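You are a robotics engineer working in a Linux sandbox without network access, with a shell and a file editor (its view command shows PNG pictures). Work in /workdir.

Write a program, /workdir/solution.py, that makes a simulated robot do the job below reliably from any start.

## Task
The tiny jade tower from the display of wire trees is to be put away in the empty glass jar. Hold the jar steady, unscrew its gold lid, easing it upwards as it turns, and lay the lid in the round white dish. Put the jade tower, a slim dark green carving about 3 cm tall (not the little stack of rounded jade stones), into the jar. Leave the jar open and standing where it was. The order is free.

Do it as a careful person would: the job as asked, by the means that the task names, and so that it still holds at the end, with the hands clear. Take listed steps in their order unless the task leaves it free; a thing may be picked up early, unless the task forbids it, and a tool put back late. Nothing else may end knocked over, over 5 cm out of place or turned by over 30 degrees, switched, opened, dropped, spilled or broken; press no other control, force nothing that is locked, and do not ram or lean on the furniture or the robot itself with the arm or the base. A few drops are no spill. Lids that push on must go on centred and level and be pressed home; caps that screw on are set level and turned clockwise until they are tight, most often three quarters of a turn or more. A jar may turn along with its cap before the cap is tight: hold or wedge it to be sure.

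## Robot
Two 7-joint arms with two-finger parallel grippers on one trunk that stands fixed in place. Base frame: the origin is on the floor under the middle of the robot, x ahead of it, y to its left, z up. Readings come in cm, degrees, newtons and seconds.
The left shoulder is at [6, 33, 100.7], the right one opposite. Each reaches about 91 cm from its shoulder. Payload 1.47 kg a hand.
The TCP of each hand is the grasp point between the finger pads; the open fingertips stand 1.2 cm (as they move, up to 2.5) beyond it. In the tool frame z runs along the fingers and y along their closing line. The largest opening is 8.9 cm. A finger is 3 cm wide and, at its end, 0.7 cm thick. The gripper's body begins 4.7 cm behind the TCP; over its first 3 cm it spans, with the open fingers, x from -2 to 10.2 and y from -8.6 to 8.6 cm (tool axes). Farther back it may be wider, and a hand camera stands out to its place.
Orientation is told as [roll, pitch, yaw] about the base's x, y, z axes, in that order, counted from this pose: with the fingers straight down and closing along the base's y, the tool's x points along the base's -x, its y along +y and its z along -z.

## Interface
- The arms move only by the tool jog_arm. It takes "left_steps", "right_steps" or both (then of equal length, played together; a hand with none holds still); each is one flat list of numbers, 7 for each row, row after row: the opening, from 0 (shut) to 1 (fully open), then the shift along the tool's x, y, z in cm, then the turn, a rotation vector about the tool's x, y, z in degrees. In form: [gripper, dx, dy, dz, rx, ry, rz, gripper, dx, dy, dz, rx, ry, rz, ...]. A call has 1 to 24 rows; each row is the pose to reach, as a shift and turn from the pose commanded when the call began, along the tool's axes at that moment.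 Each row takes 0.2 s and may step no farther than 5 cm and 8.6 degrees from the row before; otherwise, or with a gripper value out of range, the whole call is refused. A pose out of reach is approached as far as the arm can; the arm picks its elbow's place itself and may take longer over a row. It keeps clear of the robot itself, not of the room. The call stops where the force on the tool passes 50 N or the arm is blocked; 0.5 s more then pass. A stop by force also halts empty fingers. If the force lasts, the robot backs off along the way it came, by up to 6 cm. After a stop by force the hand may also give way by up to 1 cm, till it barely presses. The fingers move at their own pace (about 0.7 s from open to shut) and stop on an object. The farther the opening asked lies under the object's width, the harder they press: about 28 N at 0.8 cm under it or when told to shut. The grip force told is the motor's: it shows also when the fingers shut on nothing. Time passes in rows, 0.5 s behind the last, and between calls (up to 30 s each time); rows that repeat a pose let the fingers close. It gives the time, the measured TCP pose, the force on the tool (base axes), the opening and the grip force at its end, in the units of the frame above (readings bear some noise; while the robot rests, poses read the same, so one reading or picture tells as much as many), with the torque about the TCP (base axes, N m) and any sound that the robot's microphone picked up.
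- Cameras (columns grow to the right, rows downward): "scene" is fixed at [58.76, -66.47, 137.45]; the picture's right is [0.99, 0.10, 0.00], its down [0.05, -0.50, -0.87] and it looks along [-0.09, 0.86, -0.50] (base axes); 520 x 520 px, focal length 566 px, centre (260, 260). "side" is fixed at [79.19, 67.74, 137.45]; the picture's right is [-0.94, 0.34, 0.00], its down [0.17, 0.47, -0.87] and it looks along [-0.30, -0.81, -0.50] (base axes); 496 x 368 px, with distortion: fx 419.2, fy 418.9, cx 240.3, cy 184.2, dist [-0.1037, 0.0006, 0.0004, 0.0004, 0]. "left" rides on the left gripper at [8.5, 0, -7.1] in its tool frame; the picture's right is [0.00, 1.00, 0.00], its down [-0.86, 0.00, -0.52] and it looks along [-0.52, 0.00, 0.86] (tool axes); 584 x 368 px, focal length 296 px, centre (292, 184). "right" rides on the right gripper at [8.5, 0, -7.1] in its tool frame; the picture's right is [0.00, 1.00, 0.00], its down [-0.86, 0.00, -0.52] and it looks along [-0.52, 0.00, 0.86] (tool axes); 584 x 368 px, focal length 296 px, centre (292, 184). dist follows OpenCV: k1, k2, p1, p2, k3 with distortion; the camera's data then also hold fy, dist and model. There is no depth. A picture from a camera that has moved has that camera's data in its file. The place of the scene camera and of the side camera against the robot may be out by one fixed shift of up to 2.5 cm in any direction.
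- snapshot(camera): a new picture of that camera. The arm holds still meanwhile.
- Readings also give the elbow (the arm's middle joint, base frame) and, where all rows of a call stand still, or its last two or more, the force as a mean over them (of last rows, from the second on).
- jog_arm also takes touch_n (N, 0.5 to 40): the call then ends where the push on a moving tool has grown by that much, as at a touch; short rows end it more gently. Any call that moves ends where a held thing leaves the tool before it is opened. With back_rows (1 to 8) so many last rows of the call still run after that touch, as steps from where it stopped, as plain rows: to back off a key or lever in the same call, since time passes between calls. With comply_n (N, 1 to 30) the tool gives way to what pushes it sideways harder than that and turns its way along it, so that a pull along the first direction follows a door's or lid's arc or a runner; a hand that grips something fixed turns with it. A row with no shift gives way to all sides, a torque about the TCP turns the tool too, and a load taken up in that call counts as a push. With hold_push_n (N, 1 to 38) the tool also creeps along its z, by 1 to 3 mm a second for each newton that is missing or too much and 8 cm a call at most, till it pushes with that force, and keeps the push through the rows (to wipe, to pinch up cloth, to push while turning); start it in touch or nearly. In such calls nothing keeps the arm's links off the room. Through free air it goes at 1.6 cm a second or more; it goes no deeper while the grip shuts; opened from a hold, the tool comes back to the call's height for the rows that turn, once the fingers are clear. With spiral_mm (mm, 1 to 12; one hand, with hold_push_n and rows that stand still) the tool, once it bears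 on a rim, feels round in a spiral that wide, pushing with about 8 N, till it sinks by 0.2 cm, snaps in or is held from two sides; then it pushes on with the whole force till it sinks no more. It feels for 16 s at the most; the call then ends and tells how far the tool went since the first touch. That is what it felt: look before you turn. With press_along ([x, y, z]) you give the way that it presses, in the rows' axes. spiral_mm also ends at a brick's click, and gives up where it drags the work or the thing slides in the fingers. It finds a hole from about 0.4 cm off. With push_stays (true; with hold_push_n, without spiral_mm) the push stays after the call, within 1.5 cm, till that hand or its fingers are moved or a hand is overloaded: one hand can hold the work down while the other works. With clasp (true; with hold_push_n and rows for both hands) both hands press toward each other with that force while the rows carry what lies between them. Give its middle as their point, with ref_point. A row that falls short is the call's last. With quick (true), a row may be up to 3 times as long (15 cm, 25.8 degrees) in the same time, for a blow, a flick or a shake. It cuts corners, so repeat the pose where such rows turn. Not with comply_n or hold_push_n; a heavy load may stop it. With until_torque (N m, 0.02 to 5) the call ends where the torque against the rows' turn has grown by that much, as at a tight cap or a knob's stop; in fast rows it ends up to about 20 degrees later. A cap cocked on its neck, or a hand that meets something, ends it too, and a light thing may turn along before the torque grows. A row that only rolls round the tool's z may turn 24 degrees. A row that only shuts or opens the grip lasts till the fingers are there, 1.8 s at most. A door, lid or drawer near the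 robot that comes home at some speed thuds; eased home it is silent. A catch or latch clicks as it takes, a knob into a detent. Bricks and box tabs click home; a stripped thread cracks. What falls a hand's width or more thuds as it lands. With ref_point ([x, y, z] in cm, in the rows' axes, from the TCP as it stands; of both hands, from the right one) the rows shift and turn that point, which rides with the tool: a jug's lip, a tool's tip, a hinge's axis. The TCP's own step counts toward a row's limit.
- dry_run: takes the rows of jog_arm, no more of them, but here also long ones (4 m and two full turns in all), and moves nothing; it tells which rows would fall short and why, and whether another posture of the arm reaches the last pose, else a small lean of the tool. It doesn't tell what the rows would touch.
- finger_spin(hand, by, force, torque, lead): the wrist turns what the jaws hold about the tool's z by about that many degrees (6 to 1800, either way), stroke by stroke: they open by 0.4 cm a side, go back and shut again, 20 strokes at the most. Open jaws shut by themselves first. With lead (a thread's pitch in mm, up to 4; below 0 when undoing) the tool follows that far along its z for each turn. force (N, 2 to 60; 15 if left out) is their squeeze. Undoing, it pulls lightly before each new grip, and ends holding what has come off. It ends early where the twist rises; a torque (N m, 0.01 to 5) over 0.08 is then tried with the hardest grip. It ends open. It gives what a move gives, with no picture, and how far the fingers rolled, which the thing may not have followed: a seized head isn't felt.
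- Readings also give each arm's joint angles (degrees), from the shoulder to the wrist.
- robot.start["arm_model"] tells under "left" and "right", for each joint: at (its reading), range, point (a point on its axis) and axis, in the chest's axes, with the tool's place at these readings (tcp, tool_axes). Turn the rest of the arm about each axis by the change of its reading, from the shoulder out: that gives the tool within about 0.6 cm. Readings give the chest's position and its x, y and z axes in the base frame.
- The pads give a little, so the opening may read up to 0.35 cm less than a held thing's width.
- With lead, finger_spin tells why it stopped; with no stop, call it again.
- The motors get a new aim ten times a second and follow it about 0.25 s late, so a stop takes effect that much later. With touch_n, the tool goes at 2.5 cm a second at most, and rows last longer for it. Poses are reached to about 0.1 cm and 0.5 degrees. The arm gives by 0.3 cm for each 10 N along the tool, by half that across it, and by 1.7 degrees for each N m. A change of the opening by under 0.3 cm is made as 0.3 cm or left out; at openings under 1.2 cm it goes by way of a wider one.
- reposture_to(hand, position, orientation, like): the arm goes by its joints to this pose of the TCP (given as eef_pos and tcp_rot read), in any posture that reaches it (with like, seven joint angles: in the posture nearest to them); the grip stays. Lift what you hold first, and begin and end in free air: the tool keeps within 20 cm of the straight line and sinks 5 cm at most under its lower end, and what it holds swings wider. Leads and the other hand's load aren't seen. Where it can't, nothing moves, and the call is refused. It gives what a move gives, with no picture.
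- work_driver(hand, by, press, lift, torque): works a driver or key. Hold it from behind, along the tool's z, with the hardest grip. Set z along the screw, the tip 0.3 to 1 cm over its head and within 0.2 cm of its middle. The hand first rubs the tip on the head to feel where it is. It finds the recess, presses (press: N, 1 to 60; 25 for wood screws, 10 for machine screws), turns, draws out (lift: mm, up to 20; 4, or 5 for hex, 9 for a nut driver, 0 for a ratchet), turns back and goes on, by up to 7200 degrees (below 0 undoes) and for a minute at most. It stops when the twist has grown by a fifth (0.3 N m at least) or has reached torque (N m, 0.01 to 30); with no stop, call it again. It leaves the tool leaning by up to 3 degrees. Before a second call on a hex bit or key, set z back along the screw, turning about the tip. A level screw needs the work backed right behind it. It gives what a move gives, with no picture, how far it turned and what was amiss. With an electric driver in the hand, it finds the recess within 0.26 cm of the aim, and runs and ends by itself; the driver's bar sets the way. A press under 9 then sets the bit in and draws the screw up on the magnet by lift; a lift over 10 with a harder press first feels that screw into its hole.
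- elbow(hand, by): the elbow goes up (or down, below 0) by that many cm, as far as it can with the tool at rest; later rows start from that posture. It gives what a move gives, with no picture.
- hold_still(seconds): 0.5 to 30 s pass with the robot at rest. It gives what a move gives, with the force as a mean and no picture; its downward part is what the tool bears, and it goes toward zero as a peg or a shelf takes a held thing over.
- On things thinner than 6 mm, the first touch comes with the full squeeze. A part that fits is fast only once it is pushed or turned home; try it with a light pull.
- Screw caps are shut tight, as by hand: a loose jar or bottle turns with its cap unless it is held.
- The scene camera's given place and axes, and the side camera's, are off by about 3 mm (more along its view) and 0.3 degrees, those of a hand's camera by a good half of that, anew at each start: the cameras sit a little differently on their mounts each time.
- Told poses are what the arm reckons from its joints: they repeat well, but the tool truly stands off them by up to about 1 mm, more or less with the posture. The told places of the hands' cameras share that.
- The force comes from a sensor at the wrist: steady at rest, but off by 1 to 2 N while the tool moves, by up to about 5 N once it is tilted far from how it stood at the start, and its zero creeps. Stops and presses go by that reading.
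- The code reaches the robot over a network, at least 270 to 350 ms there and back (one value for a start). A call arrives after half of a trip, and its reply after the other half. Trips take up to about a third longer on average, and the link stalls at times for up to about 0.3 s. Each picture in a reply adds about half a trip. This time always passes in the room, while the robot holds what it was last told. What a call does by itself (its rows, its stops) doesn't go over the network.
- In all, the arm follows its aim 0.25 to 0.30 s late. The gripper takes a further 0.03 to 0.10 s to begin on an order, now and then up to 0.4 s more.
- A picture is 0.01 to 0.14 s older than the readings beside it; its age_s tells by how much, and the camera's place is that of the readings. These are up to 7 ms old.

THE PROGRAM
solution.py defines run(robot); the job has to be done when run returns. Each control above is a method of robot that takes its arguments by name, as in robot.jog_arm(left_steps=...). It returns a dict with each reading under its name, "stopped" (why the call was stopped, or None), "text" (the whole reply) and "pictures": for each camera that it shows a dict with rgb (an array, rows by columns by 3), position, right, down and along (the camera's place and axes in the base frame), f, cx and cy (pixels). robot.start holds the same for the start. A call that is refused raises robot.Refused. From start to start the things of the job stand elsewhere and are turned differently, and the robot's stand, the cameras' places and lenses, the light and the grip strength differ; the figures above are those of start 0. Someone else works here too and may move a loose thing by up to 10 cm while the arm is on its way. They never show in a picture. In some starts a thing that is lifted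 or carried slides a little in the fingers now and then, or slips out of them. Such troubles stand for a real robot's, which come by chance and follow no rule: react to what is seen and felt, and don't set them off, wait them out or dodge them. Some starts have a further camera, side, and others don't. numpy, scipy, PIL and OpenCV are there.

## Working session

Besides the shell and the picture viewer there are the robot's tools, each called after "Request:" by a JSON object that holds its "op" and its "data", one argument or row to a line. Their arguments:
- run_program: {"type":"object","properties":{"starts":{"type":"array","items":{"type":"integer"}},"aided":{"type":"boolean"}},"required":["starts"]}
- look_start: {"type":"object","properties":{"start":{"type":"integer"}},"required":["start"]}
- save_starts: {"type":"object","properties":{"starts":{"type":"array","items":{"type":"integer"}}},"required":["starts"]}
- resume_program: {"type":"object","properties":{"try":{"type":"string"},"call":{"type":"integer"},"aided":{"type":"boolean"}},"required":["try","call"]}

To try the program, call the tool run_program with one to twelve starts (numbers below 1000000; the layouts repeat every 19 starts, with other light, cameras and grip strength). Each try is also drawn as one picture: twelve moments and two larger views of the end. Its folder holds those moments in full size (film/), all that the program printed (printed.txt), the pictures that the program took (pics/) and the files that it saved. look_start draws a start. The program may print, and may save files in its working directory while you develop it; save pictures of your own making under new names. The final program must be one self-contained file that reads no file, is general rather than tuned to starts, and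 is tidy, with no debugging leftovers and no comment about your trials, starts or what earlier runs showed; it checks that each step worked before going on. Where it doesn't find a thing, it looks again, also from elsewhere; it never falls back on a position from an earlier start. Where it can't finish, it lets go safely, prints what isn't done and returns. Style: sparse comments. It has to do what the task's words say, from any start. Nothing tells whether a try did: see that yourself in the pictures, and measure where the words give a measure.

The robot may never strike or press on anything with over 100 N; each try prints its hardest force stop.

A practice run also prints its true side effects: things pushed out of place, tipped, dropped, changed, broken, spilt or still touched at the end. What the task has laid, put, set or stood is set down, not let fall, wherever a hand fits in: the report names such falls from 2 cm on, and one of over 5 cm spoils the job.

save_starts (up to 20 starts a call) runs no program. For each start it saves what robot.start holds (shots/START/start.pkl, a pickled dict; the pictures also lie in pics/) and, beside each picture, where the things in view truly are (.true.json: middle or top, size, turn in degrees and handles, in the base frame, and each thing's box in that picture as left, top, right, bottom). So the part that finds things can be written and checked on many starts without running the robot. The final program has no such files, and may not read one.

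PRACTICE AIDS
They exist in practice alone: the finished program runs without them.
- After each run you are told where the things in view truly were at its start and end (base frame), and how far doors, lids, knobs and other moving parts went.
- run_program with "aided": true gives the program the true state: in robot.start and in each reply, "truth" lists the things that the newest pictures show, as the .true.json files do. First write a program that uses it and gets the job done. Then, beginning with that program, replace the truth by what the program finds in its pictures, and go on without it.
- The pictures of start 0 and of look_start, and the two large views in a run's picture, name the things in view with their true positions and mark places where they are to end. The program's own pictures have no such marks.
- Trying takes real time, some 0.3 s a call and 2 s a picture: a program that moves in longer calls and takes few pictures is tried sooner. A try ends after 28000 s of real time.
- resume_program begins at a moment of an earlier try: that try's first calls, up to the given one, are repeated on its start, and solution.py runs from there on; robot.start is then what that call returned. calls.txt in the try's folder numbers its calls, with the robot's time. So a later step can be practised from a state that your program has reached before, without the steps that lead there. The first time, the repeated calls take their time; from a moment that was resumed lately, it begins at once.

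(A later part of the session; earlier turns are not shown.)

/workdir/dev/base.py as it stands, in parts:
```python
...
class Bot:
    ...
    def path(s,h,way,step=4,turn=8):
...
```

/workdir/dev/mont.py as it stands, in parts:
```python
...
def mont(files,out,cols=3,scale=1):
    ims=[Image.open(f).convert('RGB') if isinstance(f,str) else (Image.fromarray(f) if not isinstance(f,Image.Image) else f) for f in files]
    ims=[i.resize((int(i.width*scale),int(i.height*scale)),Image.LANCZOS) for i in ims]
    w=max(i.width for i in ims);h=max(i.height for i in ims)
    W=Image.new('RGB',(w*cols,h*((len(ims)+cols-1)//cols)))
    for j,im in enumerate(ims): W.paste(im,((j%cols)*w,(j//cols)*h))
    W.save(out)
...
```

```bash
cd /workdir && ls && ls runs && cat dev/base.py && cat dev/e6.py && cat dev/vis.py && cat dev/mont.py
```

```text
dev
pics
runs
shots
solution.py
start0
tabul.py
002_start0
003_start1
004_start1
005_start1
006_start1
007_start1
008_start1
009_start0
009_start10
009_start11
009_start12
009_start2
009_start3
009_start4
009_start5
009_start6
009_start7
009_start8
009_start9
import pickle, time
import numpy as np
from scipy.spatial.transform import Rotation as Rot, Slerp
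R0=np.diag([-1.,1,-1])
def rot_of(rpy): return Rot.from_euler('xyz',rpy,degrees=True).as_matrix()@R0
def rpy_of(R): return Rot.from_matrix(R@R0).as_euler('xyz',degrees=True)
def unit(v):
    v=np.asarray(v,float); return v/np.linalg.norm(v)
def lean(head,tilt,roll=0):
    """tool z leans by tilt from straight down toward heading; roll 0 = camera on the under/back side"""
    return (Rot.from_euler('z',head,degrees=True)*Rot.from_euler('y',-tilt,degrees=True)*Rot.from_euler('z',roll,degrees=True)).as_matrix()@R0
class Bot:
    def __init__(s,robot):
        s.r=robot; s.last=robot.start; s.grip={h:min(1,robot.start[h+'_finger_gap']/8.89) for h in('left','right')}; s.n=0; s.log=[]
    def pose(s,h): return np.array(s.last[h+'_eef_pos']),rot_of(s.last[h+'_tcp_rot'])
    def call(s,name,**k):
        r=getattr(s.r,name)(**k)
        if 'left_eef_pos' in r: s.last=r
        return r
    def show(s,tag=''):
        r=s.last
        print(tag,'t',r['time_s'],'stop',r['stopped'])
        for h in('left','right'):
            print('   ',h,r[h+'_eef_pos'],r[h+'_tcp_rot'],'F',r[h+'_contact_force'],'T',r[h+'_torque'],'gap',r[h+'_finger_gap'],r[h+'_gripper_force'],'q',r[h+'_joint angles'])
    def path(s,h,way,step=4,turn=8):
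        p,R=s.pose(h); out=[]
        for q,S in way:
            q=np.array(q,float)
            rv=Rot.from_matrix(R.T@S).as_rotvec()
            n=max(1,int(np.ceil(max(np.linalg.norm(q-p)/step,np.degrees(np.linalg.norm(rv))/turn))))
            for i in range(1,n+1): out.append((p+(q-p)*i/n,R@Rot.from_rotvec(rv*i/n).as_matrix()))
            p,R=q,S
        return out
    def rows(s,h,poses):
        p,R=s.pose(h); o=[]
        for q,S in poses: o+= [s.grip[h],*(R.T@(q-p)),*Rot.from_matrix(R.T@S).as_rotvec(degrees=True)]
        return [float(x) for x in o]
    def go(s,h,*way,grip=None,step=4,turn=8,**k):
        if grip is not None: s.grip[h]=grip
        P=s.path(h,way,step,turn)
        while P:
            r=s.call('jog_arm',**{h+'_steps':s.rows(h,P[:24])},**k); P=P[24:]
            if r['stopped']: break
        return r
    def set_grip(s,h,g):
        s.grip[h]=g
        return s.call('jog_arm',**{h+'_steps':[g,0,0,0,0,0,0]*2})
    def snap(s,cam,tag=''):
        r=s.call('snapshot',camera=cam)
        s.log.append((tag,cam,r['pictures'][cam],{k:v for k,v in {**s.last,**r}.items() if k!='pictures'}))
        return r['pictures'][cam]
    def save(s): pickle.dump(s.log,open('log.pkl','wb'))
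    def truth(s):
        return {t['name']:t for t in s.last.get('truth',[])}
class Arm:
    def __init__(s,start,h):
        m=start['arm_model'][h]; C=np.array(start['chest axes']).T; o=np.array(start['chest position'])
        s.at=np.array(m['at']); s.lo,s.hi=np.array(m['range']).T
        s.pt=np.array(m['point'])@C.T+o; s.ax=np.array([unit(a) for a in m['axis']])@C.T
        s.tcp=C@m['tcp']+o; s.R=C@np.array(m['tool_axes']).T
    def fk(s,q):
        T=Rot.from_rotvec(s.ax*(np.asarray(q)-s.at)[:,None],degrees=True).as_matrix()
        R=np.eye(3); t=np.zeros(3); P=[];A=[]
        for i in range(7):
            P.append(R@s.pt[i]+t); A.append(R@s.ax[i])
            t=R@(s.pt[i]-T[i]@s.pt[i])+t; R=R@T[i]
        return R@s.tcp+t,R@s.R,np.array(P),np.array(A)
    def ik(s,p,R,q,rest=None,margin=6,it=60):
        q=np.array(q,float); rest=q.copy() if rest is None else np.array(rest,float)
        for k in range(it):
            t,S,P,A=s.fk(q)
            e=np.r_[p-t,20*Rot.from_matrix(R@S.T).as_rotvec()]
            J=np.c_[np.cross(A,t-P),20*A].T
            Ji=J.T@np.linalg.inv(J@J.T+np.eye(6)*.5)
            d=np.degrees(Ji@e)
            if k<it-15: d+=(np.eye(7)-Ji@J)@(rest-q)*.2
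            q=np.clip(q+d/max(1,abs(d).max()/15),s.lo+margin,s.hi-margin)
        return q,np.linalg.norm(e)
UP=np.array([0,0,1.])
def wrap(a): return (a+180)%360-180
def swing(b,arm,h,p,R,seed):
    q,e=arm.ik(np.array(p,float),R,seed)
    print('swing',h,np.round(q),round(e,2))
    return b.call('reposture_to',hand=h,position=[float(x) for x in p],orientation=[float(x) for x in rpy_of(R)],like=[float(x) for x in q])
def down_seed(h,p,yaw):
    s=1 if h=='right' else -1
    az=np.degrees(np.arctan2(p[1]+33*s,p[0]-6))
    return [s*az,0,0,100,0,80,wrap(s*(az-yaw)-180)]
def flat(h): return np.array([np.cos(np.radians(h)),np.sin(np.radians(h)),0])
def azr(p): return np.degrees(np.arctan2(p[1]+33,p[0]-6))
JAR,LID,DISH,TOW='empty bead jar','lid of the empty bead jar','bead dish','jade carving'
def run(robot):
    b=Bot(robot)
    try: job(robot,b)
    finally: b.save()
def job(robot,b):
    A=Arm(robot.start,'right'); B=Arm(robot.start,'left'); K=b.truth()
    for c,p in robot.start['pictures'].items(): b.log.append(('start',c,p,{k:v for k,v in robot.start.items() if k!='pictures'}))
    def look(cam,tag):
        b.snap(cam,tag)
        for t in b.log[-1][3]['truth']:
            n=t['name']
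            if n in K and np.linalg.norm(np.subtract(t['centre'],K[n]['centre']))>1 and not (n==LID and b.grip['left']<.5) and not(n==TOW and b.grip['right']<.1): print('MOVED',tag,n,K[n]['centre'],'->',t['centre'],t['tilt'])
            K[n]=t
    def xy(n): return np.array(K[n]['centre'])*[1,1,0]
    def go(h,*w,**k):
        r=b.go(h,*w,**k); p,R=b.pose(h); e=np.linalg.norm(p-w[-1][0]); a=np.degrees(Rot.from_matrix(R.T@w[-1][1]).magnitude())
        if (e>.4 or a>1.5 or r['stopped']): print('SHORT',h,np.round(w[-1][0],1),round(e,2),round(a,1),(r['stopped'] or '')[:90],r[h+'_joint angles'])
        return r
    park=np.array([48,56,106.])
    swing(b,B,'left',park,lean(265,0),down_seed('left',park,265)); look('left','park')
    swing(b,A,'right',[48,-2,103],lean(61,80,180),[36,10,-5,130,125,55,-150]); look('right','ready')
    for k in range(4):
        j=xy(JAR); head=azr(j)+27; f=flat(head); R=lean(head,80,180); g=j+83.2*UP-.7*f
        ok=True
        for back,up in ((10,13),(4.5,5),(0,0)):
            go('right',(g-back*f+up*UP,R),**({'touch_n':4,'step':1} if up<6 else {})); look('right','hold%d'%up)
            if np.linalg.norm(xy(JAR)-j)>.5:
                p,S=b.pose('right'); go('right',(np.r_[p[:2],97],S)); ok=False; break
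        if ok: break
    b.set_grip('right',.5); print('held',b.last['right_finger_gap'],b.last['right_gripper_force'],b.last['right_joint angles']); look('right','held')
    j=xy(JAR); S=lean(head+180-35,0)
    go('left',(j+102*UP+8*f,S),(j+95*UP,S),grip=.8); look('left','lid')
    go('left',(j+88.7*UP,S),step=.8,touch_n=4)
    for k in range(10):
        b.set_grip('left',.4)
        r=b.call('jog_arm',left_steps=sum(([.4,0,0,-.02*i,0,0,-10*i] for i in range(1,8)),[]))
        print('turn',r['left_finger_gap'],r['left_contact_force'],r['left_torque'],r['stopped'],r['left_joint angles'])
        z=b.pose('left')[0][2]
        r=b.call('jog_arm',left_steps=sum(([.4,0,0,-.15*i,0,0,0] for i in range(1,9)),[]),touch_n=4)
        print('pull',round(b.pose('left')[0][2]-z,2),r['left_contact_force'],(r['stopped'] or '')[:40])
        if not r['stopped']: break
        p,_=b.pose('left'); b.go('left',(np.r_[p[:2],z],_))
        b.set_grip('left',.72)
        go('left',(j+z*UP,S),turn=8)
    p,S=b.pose('left'); go('left',(p+1.5*UP,S)); look('left','lifted'); look('right','open jar'); print('lid gap',b.last['left_finger_gap'])
    for k in range(4):
        d=xy(DISH); ok=True
        for z in (91.5,86.5):
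            go('left',(d+z*UP,S),step=2.5); look('left','dish%d'%z); print('lid gap',b.last['left_finger_gap'],K[LID]['centre'],K[LID]['tilt'])
            if np.linalg.norm(xy(DISH)-d)>.5: ok=False;break
        if ok: break
    r=b.go('left',(d+80.5*UP,S),step=.3,touch_n=2.5); print('set',r['left_eef_pos'],r['left_finger_gap'],r['left_contact_force'])
    p,_=b.pose('left'); b.go('left',(p+.15*UP,S))
    b.set_grip('left',.66); go('left',(d+86*UP,S),(d+97*UP,S)); look('left','lid in dish')
    go('left',(park,lean(265,0)),grip=1)
    b.set_grip('right',1); go('right',(g-4.5*f+5*UP,R),(g-10*f+13*UP,R)); look('right','left jar')
    go('right',(np.array([48,-2,103.]),lean(61,80,180)))
    swing(b,A,'right',[52,-12,104],lean(0,15),[30,5,-5,105,-8,60,-155]); 
    go('right',(np.array([62,-14,101.]),lean(5,15)),grip=1); look('right','tower0')
    go('right',(np.array([62,2,101.]),lean(-5,15))); look('right','tower1')
    tip=np.array([.2,0,2.45]); X=flat(0)
    for k in range(4):
        t=np.array(K[TOW]['centre']); T=lean(0,33); g=t+.1*UP-T@tip; ok=True
        go('right',(t+[-9,5,11],lean(-15,20))); look('right','tower2')
        go('right',(t+[-9,-5,11],lean(10,20))); look('right','tower3')
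        for back,up in ((7,4),(3.5,.5),(0,0)):
            if np.linalg.norm(K[TOW]['centre']-t)>.5: ok=False;break
            go('right',(g-back*X+up*UP,T),grip=.34,**({'touch_n':2,'step':.5} if up<2 else {})); look('right','tower near%d'%back)
        if ok: break
    b.set_grip('right',0); print('tower gap',b.last['right_finger_gap'],b.last['right_joint angles'])
    go('right',(g+.6*UP,T),(g+1.2*UP-3*X,T),(g+6*UP-7*X,T),step=1); look('right','tower up'); print('tower gap',b.last['right_finger_gap'],K[TOW]['centre'],K[TOW]['tilt'])
    for k in range(4):
        j=xy(JAR); T=lean(azr(j)-15,33 if np.hypot(j[0]-6,j[1]+33)>62 else 25); ok=True
        for z in (93,90.2):
            go('right',(j+z*UP-T@tip,T),step=2.5); look('right','mouth%d'%z); print('tower gap',b.last['right_finger_gap'],K[TOW]['centre'],K[TOW]['tilt'],b.last['right_joint angles'])
            if np.linalg.norm(xy(JAR)-j)>.5: ok=False;break
        if ok: break
    go('right',(j+87.6*UP-T@tip,T),step=.3,touch_n=1.5); look('right','before')
    b.set_grip('right',(b.last['right_finger_gap']+.45)/8.89); look('right','after')
    go('right',(j+94*UP-T@tip,T)); h=azr(j)-15
    go('right',(j+94*UP+5*flat(h),lean(h,0)) if np.hypot(j[0]-6,j[1]+33)<64 and j[0]<60 else (j+97*UP-T@tip,lean(h,20)),grip=1); look('right','inside'); look('scene','end')
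import numpy as np, cv2, pickle, sys
sys.path.insert(0,'/workdir/dev')
from base import *
from mont import mont
def proj(c,P):
    d=np.asarray(P,float)-c['position']
    z=d@c['along']; x=d@c['right']/z; y=d@c['down']/z
    if 'dist' in c:
        k1,k2,p1,p2,k3=c['dist']; r=x*x+y*y; s=1+k1*r+k2*r*r+k3*r**3
        x,y=x*s+2*p1*x*y+p2*(r+2*x*x), y*s+p1*(r+2*y*y)+2*p2*x*y
    return np.stack([c['f']*x+c['cx'],c.get('fy',c['f'])*y+c['cy']],-1)
def rect(c,o,a,b,ra,rb,s=25,gain=1,grid=1,gamma=1):
    A,B=np.meshgrid(np.arange(ra[0],ra[1],1/s),np.arange(rb[0],rb[1],1/s))
    uv=(proj(c,o+A[...,None]*a+B[...,None]*b)-0.5).astype(np.float32)
    im=cv2.remap(c['rgb'],uv[...,0],uv[...,1],cv2.INTER_CUBIC)
    im=np.clip(255*(im/255.)**gamma*gain,0,255).astype(np.uint8)
    if grid:
        ov=im.copy()
        for v in np.arange(np.ceil(ra[0]/grid)*grid,ra[1],grid):
            x=int((v-ra[0])*s); cv2.line(ov,(x,0),(x,9999),(0,255,255) if v%5==0 else (0,120,255),1)
        for v in np.arange(np.ceil(rb[0]/grid)*grid,rb[1],grid):
            y=int((v-rb[0])*s); cv2.line(ov,(0,y),(9999,y),(0,255,255) if v%5==0 else (0,120,255),1)
        im=cv2.addWeighted(im,.7,ov,.3,0)
        for v in np.arange(np.ceil(ra[0]/5)*5,ra[1],5): cv2.putText(im,'%d'%v,(int((v-ra[0])*s),12),0,.5,(0,255,0),1)
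        for v in np.arange(np.ceil(rb[0]/5)*5,rb[1],5): cv2.putText(im,'%d'%v,(0,int((v-rb[0])*s)),0,.5,(0,255,0),1)
    return im
import sys
from PIL import Image
def mont(files,out,cols=3,scale=1):
    ims=[Image.open(f).convert('RGB') if isinstance(f,str) else (Image.fromarray(f) if not isinstance(f,Image.Image) else f) for f in files]
    ims=[i.resize((int(i.width*scale),int(i.height*scale)),Image.LANCZOS) for i in ims]
    w=max(i.width for i in ims);h=max(i.height for i in ims)
    W=Image.new('RGB',(w*cols,h*((len(ims)+cols-1)//cols)))
    for j,im in enumerate(ims): W.paste(im,((j%cols)*w,(j//cols)*h))
    W.save(out)
if __name__=='__main__': mont(sys.argv[4:],sys.argv[1],int(sys.argv[2]),float(sys.argv[3]))
```

```bash
cd /workdir && cat tabul.py; python3 tabul.py 2>&1 | head -60; cat shots/0/pics/000_scene.true.json | head -120; ls shots/0/pics; ls runs/009_start0
```

```text
import pickle, json, glob, numpy as np, sys, os
for i in sorted(int(x) for x in os.listdir('shots')):
    s=pickle.load(open(f'shots/{i}/start.pkl','rb'))
    th={}
    for f in glob.glob(f'shots/{i}/pics/*.true.json'):
        for t in json.load(open(f))['things']: th[t['name']]=t
    print(i, 'L',s['left_eef_pos'],s['left_tcp_rot'],'R',s['right_eef_pos'],s['right_tcp_rot'],'chest',s['chest position'], list(s['pictures']), s['pictures']['scene']['position'], s['pictures']['scene']['rgb'].shape, s['pictures']['left']['f'])
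    for n,t in sorted(th.items()): print('    ',n,t['centre'],t['size'],t['yaw'],t['tilt'],t['foot_top_z'])
0 L [36.36, 14.62, 109.01] [-0.1, -0.1, 0.0] R [33.66, -19.95, 117.69] [0.0, -0.1, 0.0] chest [-0.01, -0.01, 100.67] ['scene', 'right', 'left', 'side'] [ 58.76 -66.47 137.45] (520, 520, 3) 296.4
     bead dish [61.8, 18.7, 80.6] [11.0, 10.7, 5.1] -165.0 0 [78.0, 83.1]
     empty bead jar [61.3, -8.2, 82.6] [6.2, 6.2, 9.3] 67.0 0 [78.0, 87.3]
     jade carving [77.0, -5.8, 85.4] [1.4, 1.4, 3.2] -90.0 0 [83.8, 87.0]
     lid of the empty bead jar [61.3, -8.2, 86.9] [5.3, 5.2, 1.5] 67.0 0 [86.1, 87.6]
1 L [43.9, 47.02, 113.12] [0.0, 0.0, 0.0] R [31.97, -2.13, 117.35] [0.0, 0.0, -0.1] chest [-0.01, -0.01, 100.7] ['scene', 'right', 'left', 'side'] [ 68.12  67.17 164.67] (520, 520, 3) 296.4
     bead dish [56.5, 45.0, 80.6] [11.0, 10.7, 5.1] -114.0 0 [78.0, 83.1]
     empty bead jar [46.9, 26.9, 82.6] [6.2, 6.2, 9.3] -99.0 0 [78.0, 87.3]
     jade carving [77.0, -5.8, 85.4] [1.4, 1.4, 3.2] -90.0 0 [83.8, 87.0]
     lid of the empty bead jar [46.9, 26.9, 86.9] [5.3, 5.2, 1.5] -99.0 0 [86.1, 87.6]
     trailing bead plant [75.3, 55.3, 83.7] [14.2, 10.6, 11.5] -90.0 0 [78.0, 89.5]
2 L [42.2, 26.46, 109.86] [0.0, 0.0, 0.0] R [37.52, -11.3, 117.53] [0.0, 0.0, -0.1] chest [0.01, 0.0, 100.71] ['scene', 'right', 'left', 'side'] [ 62.79  78.39 152.83] (520, 520, 3) 296.4
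     bead dish [56.1, 41.0, 80.6] [11.0, 10.7, 5.1] -129.0 0 [78.0, 83.1]
     empty bead jar [52.4, 19.7, 82.6] [6.2, 6.2, 9.3] 151.0 0 [78.0, 87.3]
     jade carving [77.0, -10.8, 85.4] [1.4, 1.4, 3.2] -90.0 0 [83.8, 87.0]
     lid of the empty bead jar [52.4, 19.7, 86.9] [5.3, 5.2, 1.5] 151.0 0 [86.1, 87.6]
     small bead plant [74.2, 21.5, 81.5] [10.1, 7.7, 7.0] -90.0 0 [78.0, 85.0]
3 L [36.08, 15.23, 112.29] [0.0, 0.0, 0.0] R [36.66, -13.77, 109.0] [0.1, -0.1, 0.0] chest [0.0, 0.02, 100.69] ['scene', 'right', 'left', 'side'] [ 79.74  70.74 136.83] (520, 520, 3) 296.4
     bead dish [67.4, 24.3, 80.6] [11.0, 10.7, 5.1] -95.0 0 [78.0, 83.1]
     empty bead jar [53.1, 0.9, 82.6] [6.2, 6.2, 9.3] -83.0 0 [78.0, 87.3]
     jade carving [82.0, -5.8, 85.4] [1.4, 1.4, 3.2] -90.0 0 [83.8, 87.0]
     lid of the empty bead jar [53.1, 0.9, 86.9] [5.3, 5.2, 1.5] -83.0 0 [86.1, 87.6]
4 L [39.81, 28.64, 113.44] [0.0, 0.1, 0.0] R [36.43, -14.3, 111.29] [0.0, 0.0, 0.0] chest [-0.0, -0.01, 100.71] ['scene', 'right', 'left', 'side'] [ 68.5   62.44 160.22] (520, 520, 3) 296.4
     bead dish [45.6, 32.4, 80.6] [11.0, 10.7, 5.1] 132.0 0 [78.0, 83.1]
     empty bead jar [56.3, 12.3, 82.6] [6.2, 6.2, 9.3] 141.0 0 [78.0, 87.3]
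     jade carving [77.0, -5.8, 85.4] [1.4, 1.4, 3.2] -90.0 0 [83.8, 87.0]
     lid of the empty bead jar [56.3, 12.3, 86.9] [5.3, 5.2, 1.5] 141.0 0 [86.1, 87.6]
5 L [35.23, 36.93, 115.42] [-0.1, 0.0, -0.2] R [31.92, 2.7, 117.08] [0.0, 0.0, 0.0] chest [0.02, 0.01, 100.71] ['scene', 'right', 'left', 'side'] [ 48.87  84.81 153.85] (520, 520, 3) 296.4
     bead dish [48.1, 46.9, 80.6] [11.0, 10.7, 5.1] 163.0 0 [78.0, 83.1]
     empty bead jar [40.4, 27.3, 82.6] [6.2, 6.2, 9.3] -1.0 0 [78.0, 87.3]
     jade carving [77.0, -0.8, 85.4] [1.4, 1.4, 3.2] -90.0 0 [83.8, 87.0]
     lid of the empty bead jar [40.4, 27.3, 86.9] [5.3, 5.2, 1.5] -1.0 0 [86.1, 87.6]
6 L [34.75, 18.07, 110.13] [0.0, 0.0, 0.0] R [35.58, -16.22, 117.81] [0.2, 0.2, -0.2] chest [-0.01, -0.01, 100.69] ['scene', 'right', 'left', 'side'] [ 75.75 -43.96 156.32] (520, 520, 3) 296.4
     bead dish [48.1, 25.6, 80.6] [11.0, 10.7, 5.1] 40.0 0 [78.0, 83.1]
     empty bead jar [65.6, 2.4, 82.6] [6.2, 6.2, 9.3] -34.0 0 [78.0, 87.3]
     jade carving [77.0, -5.8, 85.4] [1.4, 1.4, 3.2] -90.0 0 [83.8, 87.0]
     lid of the empty bead jar [65.6, 2.4, 86.9] [5.3, 5.2, 1.5] -34.0 0 [86.1, 87.6]
7 L [33.58, 20.18, 113.13] [0.2, -0.1, 0.2] R [38.63, -6.51, 108.72] [0.0, 0.0, 0.0] chest [0.01, 0.0, 100.72] ['scene', 'right', 'left', 'side'] [ 70.35  87.18 189.63] (520, 520, 3) 296.4
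     bead dish [55.6, 33.2, 80.6] [11.0, 10.7, 5.1] -49.0 0 [78.0, 83.1]
     empty bead jar [41.3, 14.8, 82.6] [6.2, 6.2, 9.3] 112.0 0 [78.0, 87.3]
     jade carving [77.0, -5.8, 85.4] [1.4, 1.4, 3.2] -90.0 0 [83.8, 87.0]
     lid of the empty bead jar [41.3, 14.8, 86.9] [5.3, 5.2, 1.5] 112.0 0 [86.1, 87.6]
8 L [34.08, 19.28, 118.7] [0.0, 0.0, 0.0] R [36.48, -14.25, 117.76] [0.0, 0.0, -0.1] chest [-0.0, 0.01, 100.69] ['scene', 'right', 'left', 'side'] [ 70.67 -30.93 167.52] (520, 520, 3) 296.4
     bead dish [62.7, 42.7, 80.6] [11.0, 10.7, 5.1] -111.0 0 [78.0, 83.1]
     empty bead jar [55.0, 11.2, 82.6] [6.2, 6.2, 9.3] 28.0 0 [78.0, 87.3]
     jade carving [82.0, -5.8, 85.4] [1.4, 1.4, 3.2] -90.0 0 [83.8, 87.0]
     lid of the empty bead jar [55.0, 11.2, 86.9] [5.3, 5.2, 1.5] 28.0 0 [86.1, 87.6]
9 L [38.04, 26.37, 115.75] [-0.1, 0.0, 0.0] R [38.62, -6.45, 117.78] [0.1, 0.0, 0.0] chest [0.01, -0.01, 100.69] ['scene', 'right', 'left', 'side'] [ 70.74 -32.97 157.16] (520, 520, 3) 296.4
     bead dish [49.3, 45.8, 80.6] [11.0, 10.7, 5.1] -17.0 0 [78.0, 83.1]
     empty bead jar [58.3, 25.1, 82.6] [6.2, 6.2, 9.3] -102.0 0 [78.0, 87.3]
     jade carving [77.0, -0.8, 85.4] [1.4, 1.4, 3.2] -90.0 0 [83.8, 87.0]
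     lid of the empty bead jar [58.3, 25.1, 86.9] [5.3, 5.2, 1.5] -102.0 0 [86.1, 87.6]
10 L [37.39, 27.27, 111.66] [0.0, 0.0, 0.0] R [31.85, -3.1, 117.42] [0.1, -0.1, 0.0] chest [-0.01, 0.01, 100.69] ['scene', 'right', 'left', 'side'] [ 51.09 -51.41 152.75] (520, 520, 3) 296.4
     bead dish [47.2, 43.9, 80.6] [11.0, 10.7, 5.1] -147.0 0 [78.0, 83.1]
     empty bead jar [41.3, 21.5, 82.6] [6.2, 6.2, 9.3] -100.0 0 [78.0, 87.3]
     jade carving [77.0, -10.8, 85.4] [1.4, 1.4, 3.2] -90.0 0 [83.8, 87.0]
     lid of the empty bead jar [41.3, 21.5, 86.9] [5.3, 5.2, 1.5] -100.0 0 [86.1, 87.6]
11 L [36.1, 15.02, 116.31] [-0.1, -0.1, -0.3] R [35.16, -17.15, 114.49] [0.0, 0.0, 0.0] chest [-0.01, 0.0, 100.69] ['scene', 'right', 'left', 'side'] [ 96.19  76.11 145.63] (520, 520, 3) 296.4
     bead dish [47.9, 46.9, 80.6] [11.0, 10.7, 5.1] 143.0 0 [78.0, 83.1]
     empty bead jar [53.2, -2.6, 82.6] [6.2, 6.2, 9.3] 18.0 0 [78.0, 87.3]
{"time_s": 0.0, "things": [{"name": "empty bead jar", "centre": [61.3, -8.2, 82.6], "size": [6.2, 6.2, 9.3], "yaw": 67.0, "tilt": 0, "foot_top_z": [78.0, 87.3], "box": [303, 367, 352, 428]}, {"name": "bead dish", "centre": [61.8, 18.7, 80.6], "size": [11.0, 10.7, 5.1], "yaw": -165.0, "tilt": 0, "foot_top_z": [78.0, 83.1], "box": [300, 265, 362, 312]}, {"name": "jade carving", "centre": [77.0, -5.8, 85.4], "size": [1.4, 1.4, 3.2], "yaw": -90.0, "tilt": 0, "foot_top_z": [83.8, 87.0], "box": [439, 358, 453, 380]}, {"name": "lid of the empty bead jar", "centre": [61.3, -8.2, 86.9], "size": [5.3, 5.2, 1.5], "yaw": 67.0, "tilt": 0, "foot_top_z": [86.1, 87.6], "box": [309, 347, 350, 381]}]}000_left.json
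000_left.png
000_left.true.json
000_right.json
000_right.png
000_right.true.json
000_scene.json
000_scene.png
000_scene.true.json
000_side.json
000_side.png
000_side.true.json
calls.txt
film
film.png
log.pkl
pics
printed.txt
solution.py
```

```bash
cd /workdir && python3 - <<'E'
import pickle,sys
sys.path.insert(0,'dev')
from mont import mont
L=pickle.load(open('runs/009_start4/log.pkl','rb'))
print([(t,c) for t,c,p,r in L])
print(L[0][2].keys())
mont([p['rgb'] for t,c,p,r in L if c in('left','right')][:24],'/tmp/m.png',4,0.8)
E
```

```text
[('start', 'scene'), ('start', 'right'), ('start', 'left'), ('start', 'side'), ('park', 'left'), ('ready', 'right'), ('hold13', 'right'), ('hold5', 'right'), ('hold0', 'right'), ('held', 'right'), ('lid', 'left'), ('lifted', 'left'), ('open jar', 'right'), ('dish91', 'left'), ('dish86', 'left'), ('lid in dish', 'left'), ('left jar', 'right'), ('tower0', 'right'), ('tower1', 'right'), ('tower2', 'right'), ('tower3', 'right'), ('tower near7', 'right'), ('tower near3', 'right'), ('tower near0', 'right'), ('tower up', 'right'), ('mouth93', 'right'), ('mouth90', 'right'), ('before', 'right'), ('after', 'right'), ('inside', 'right'), ('end', 'scene')]
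dict_keys(['position', 'right', 'down', 'along', 'f', 'cx', 'cy', 'age_s', 'rgb'])
```

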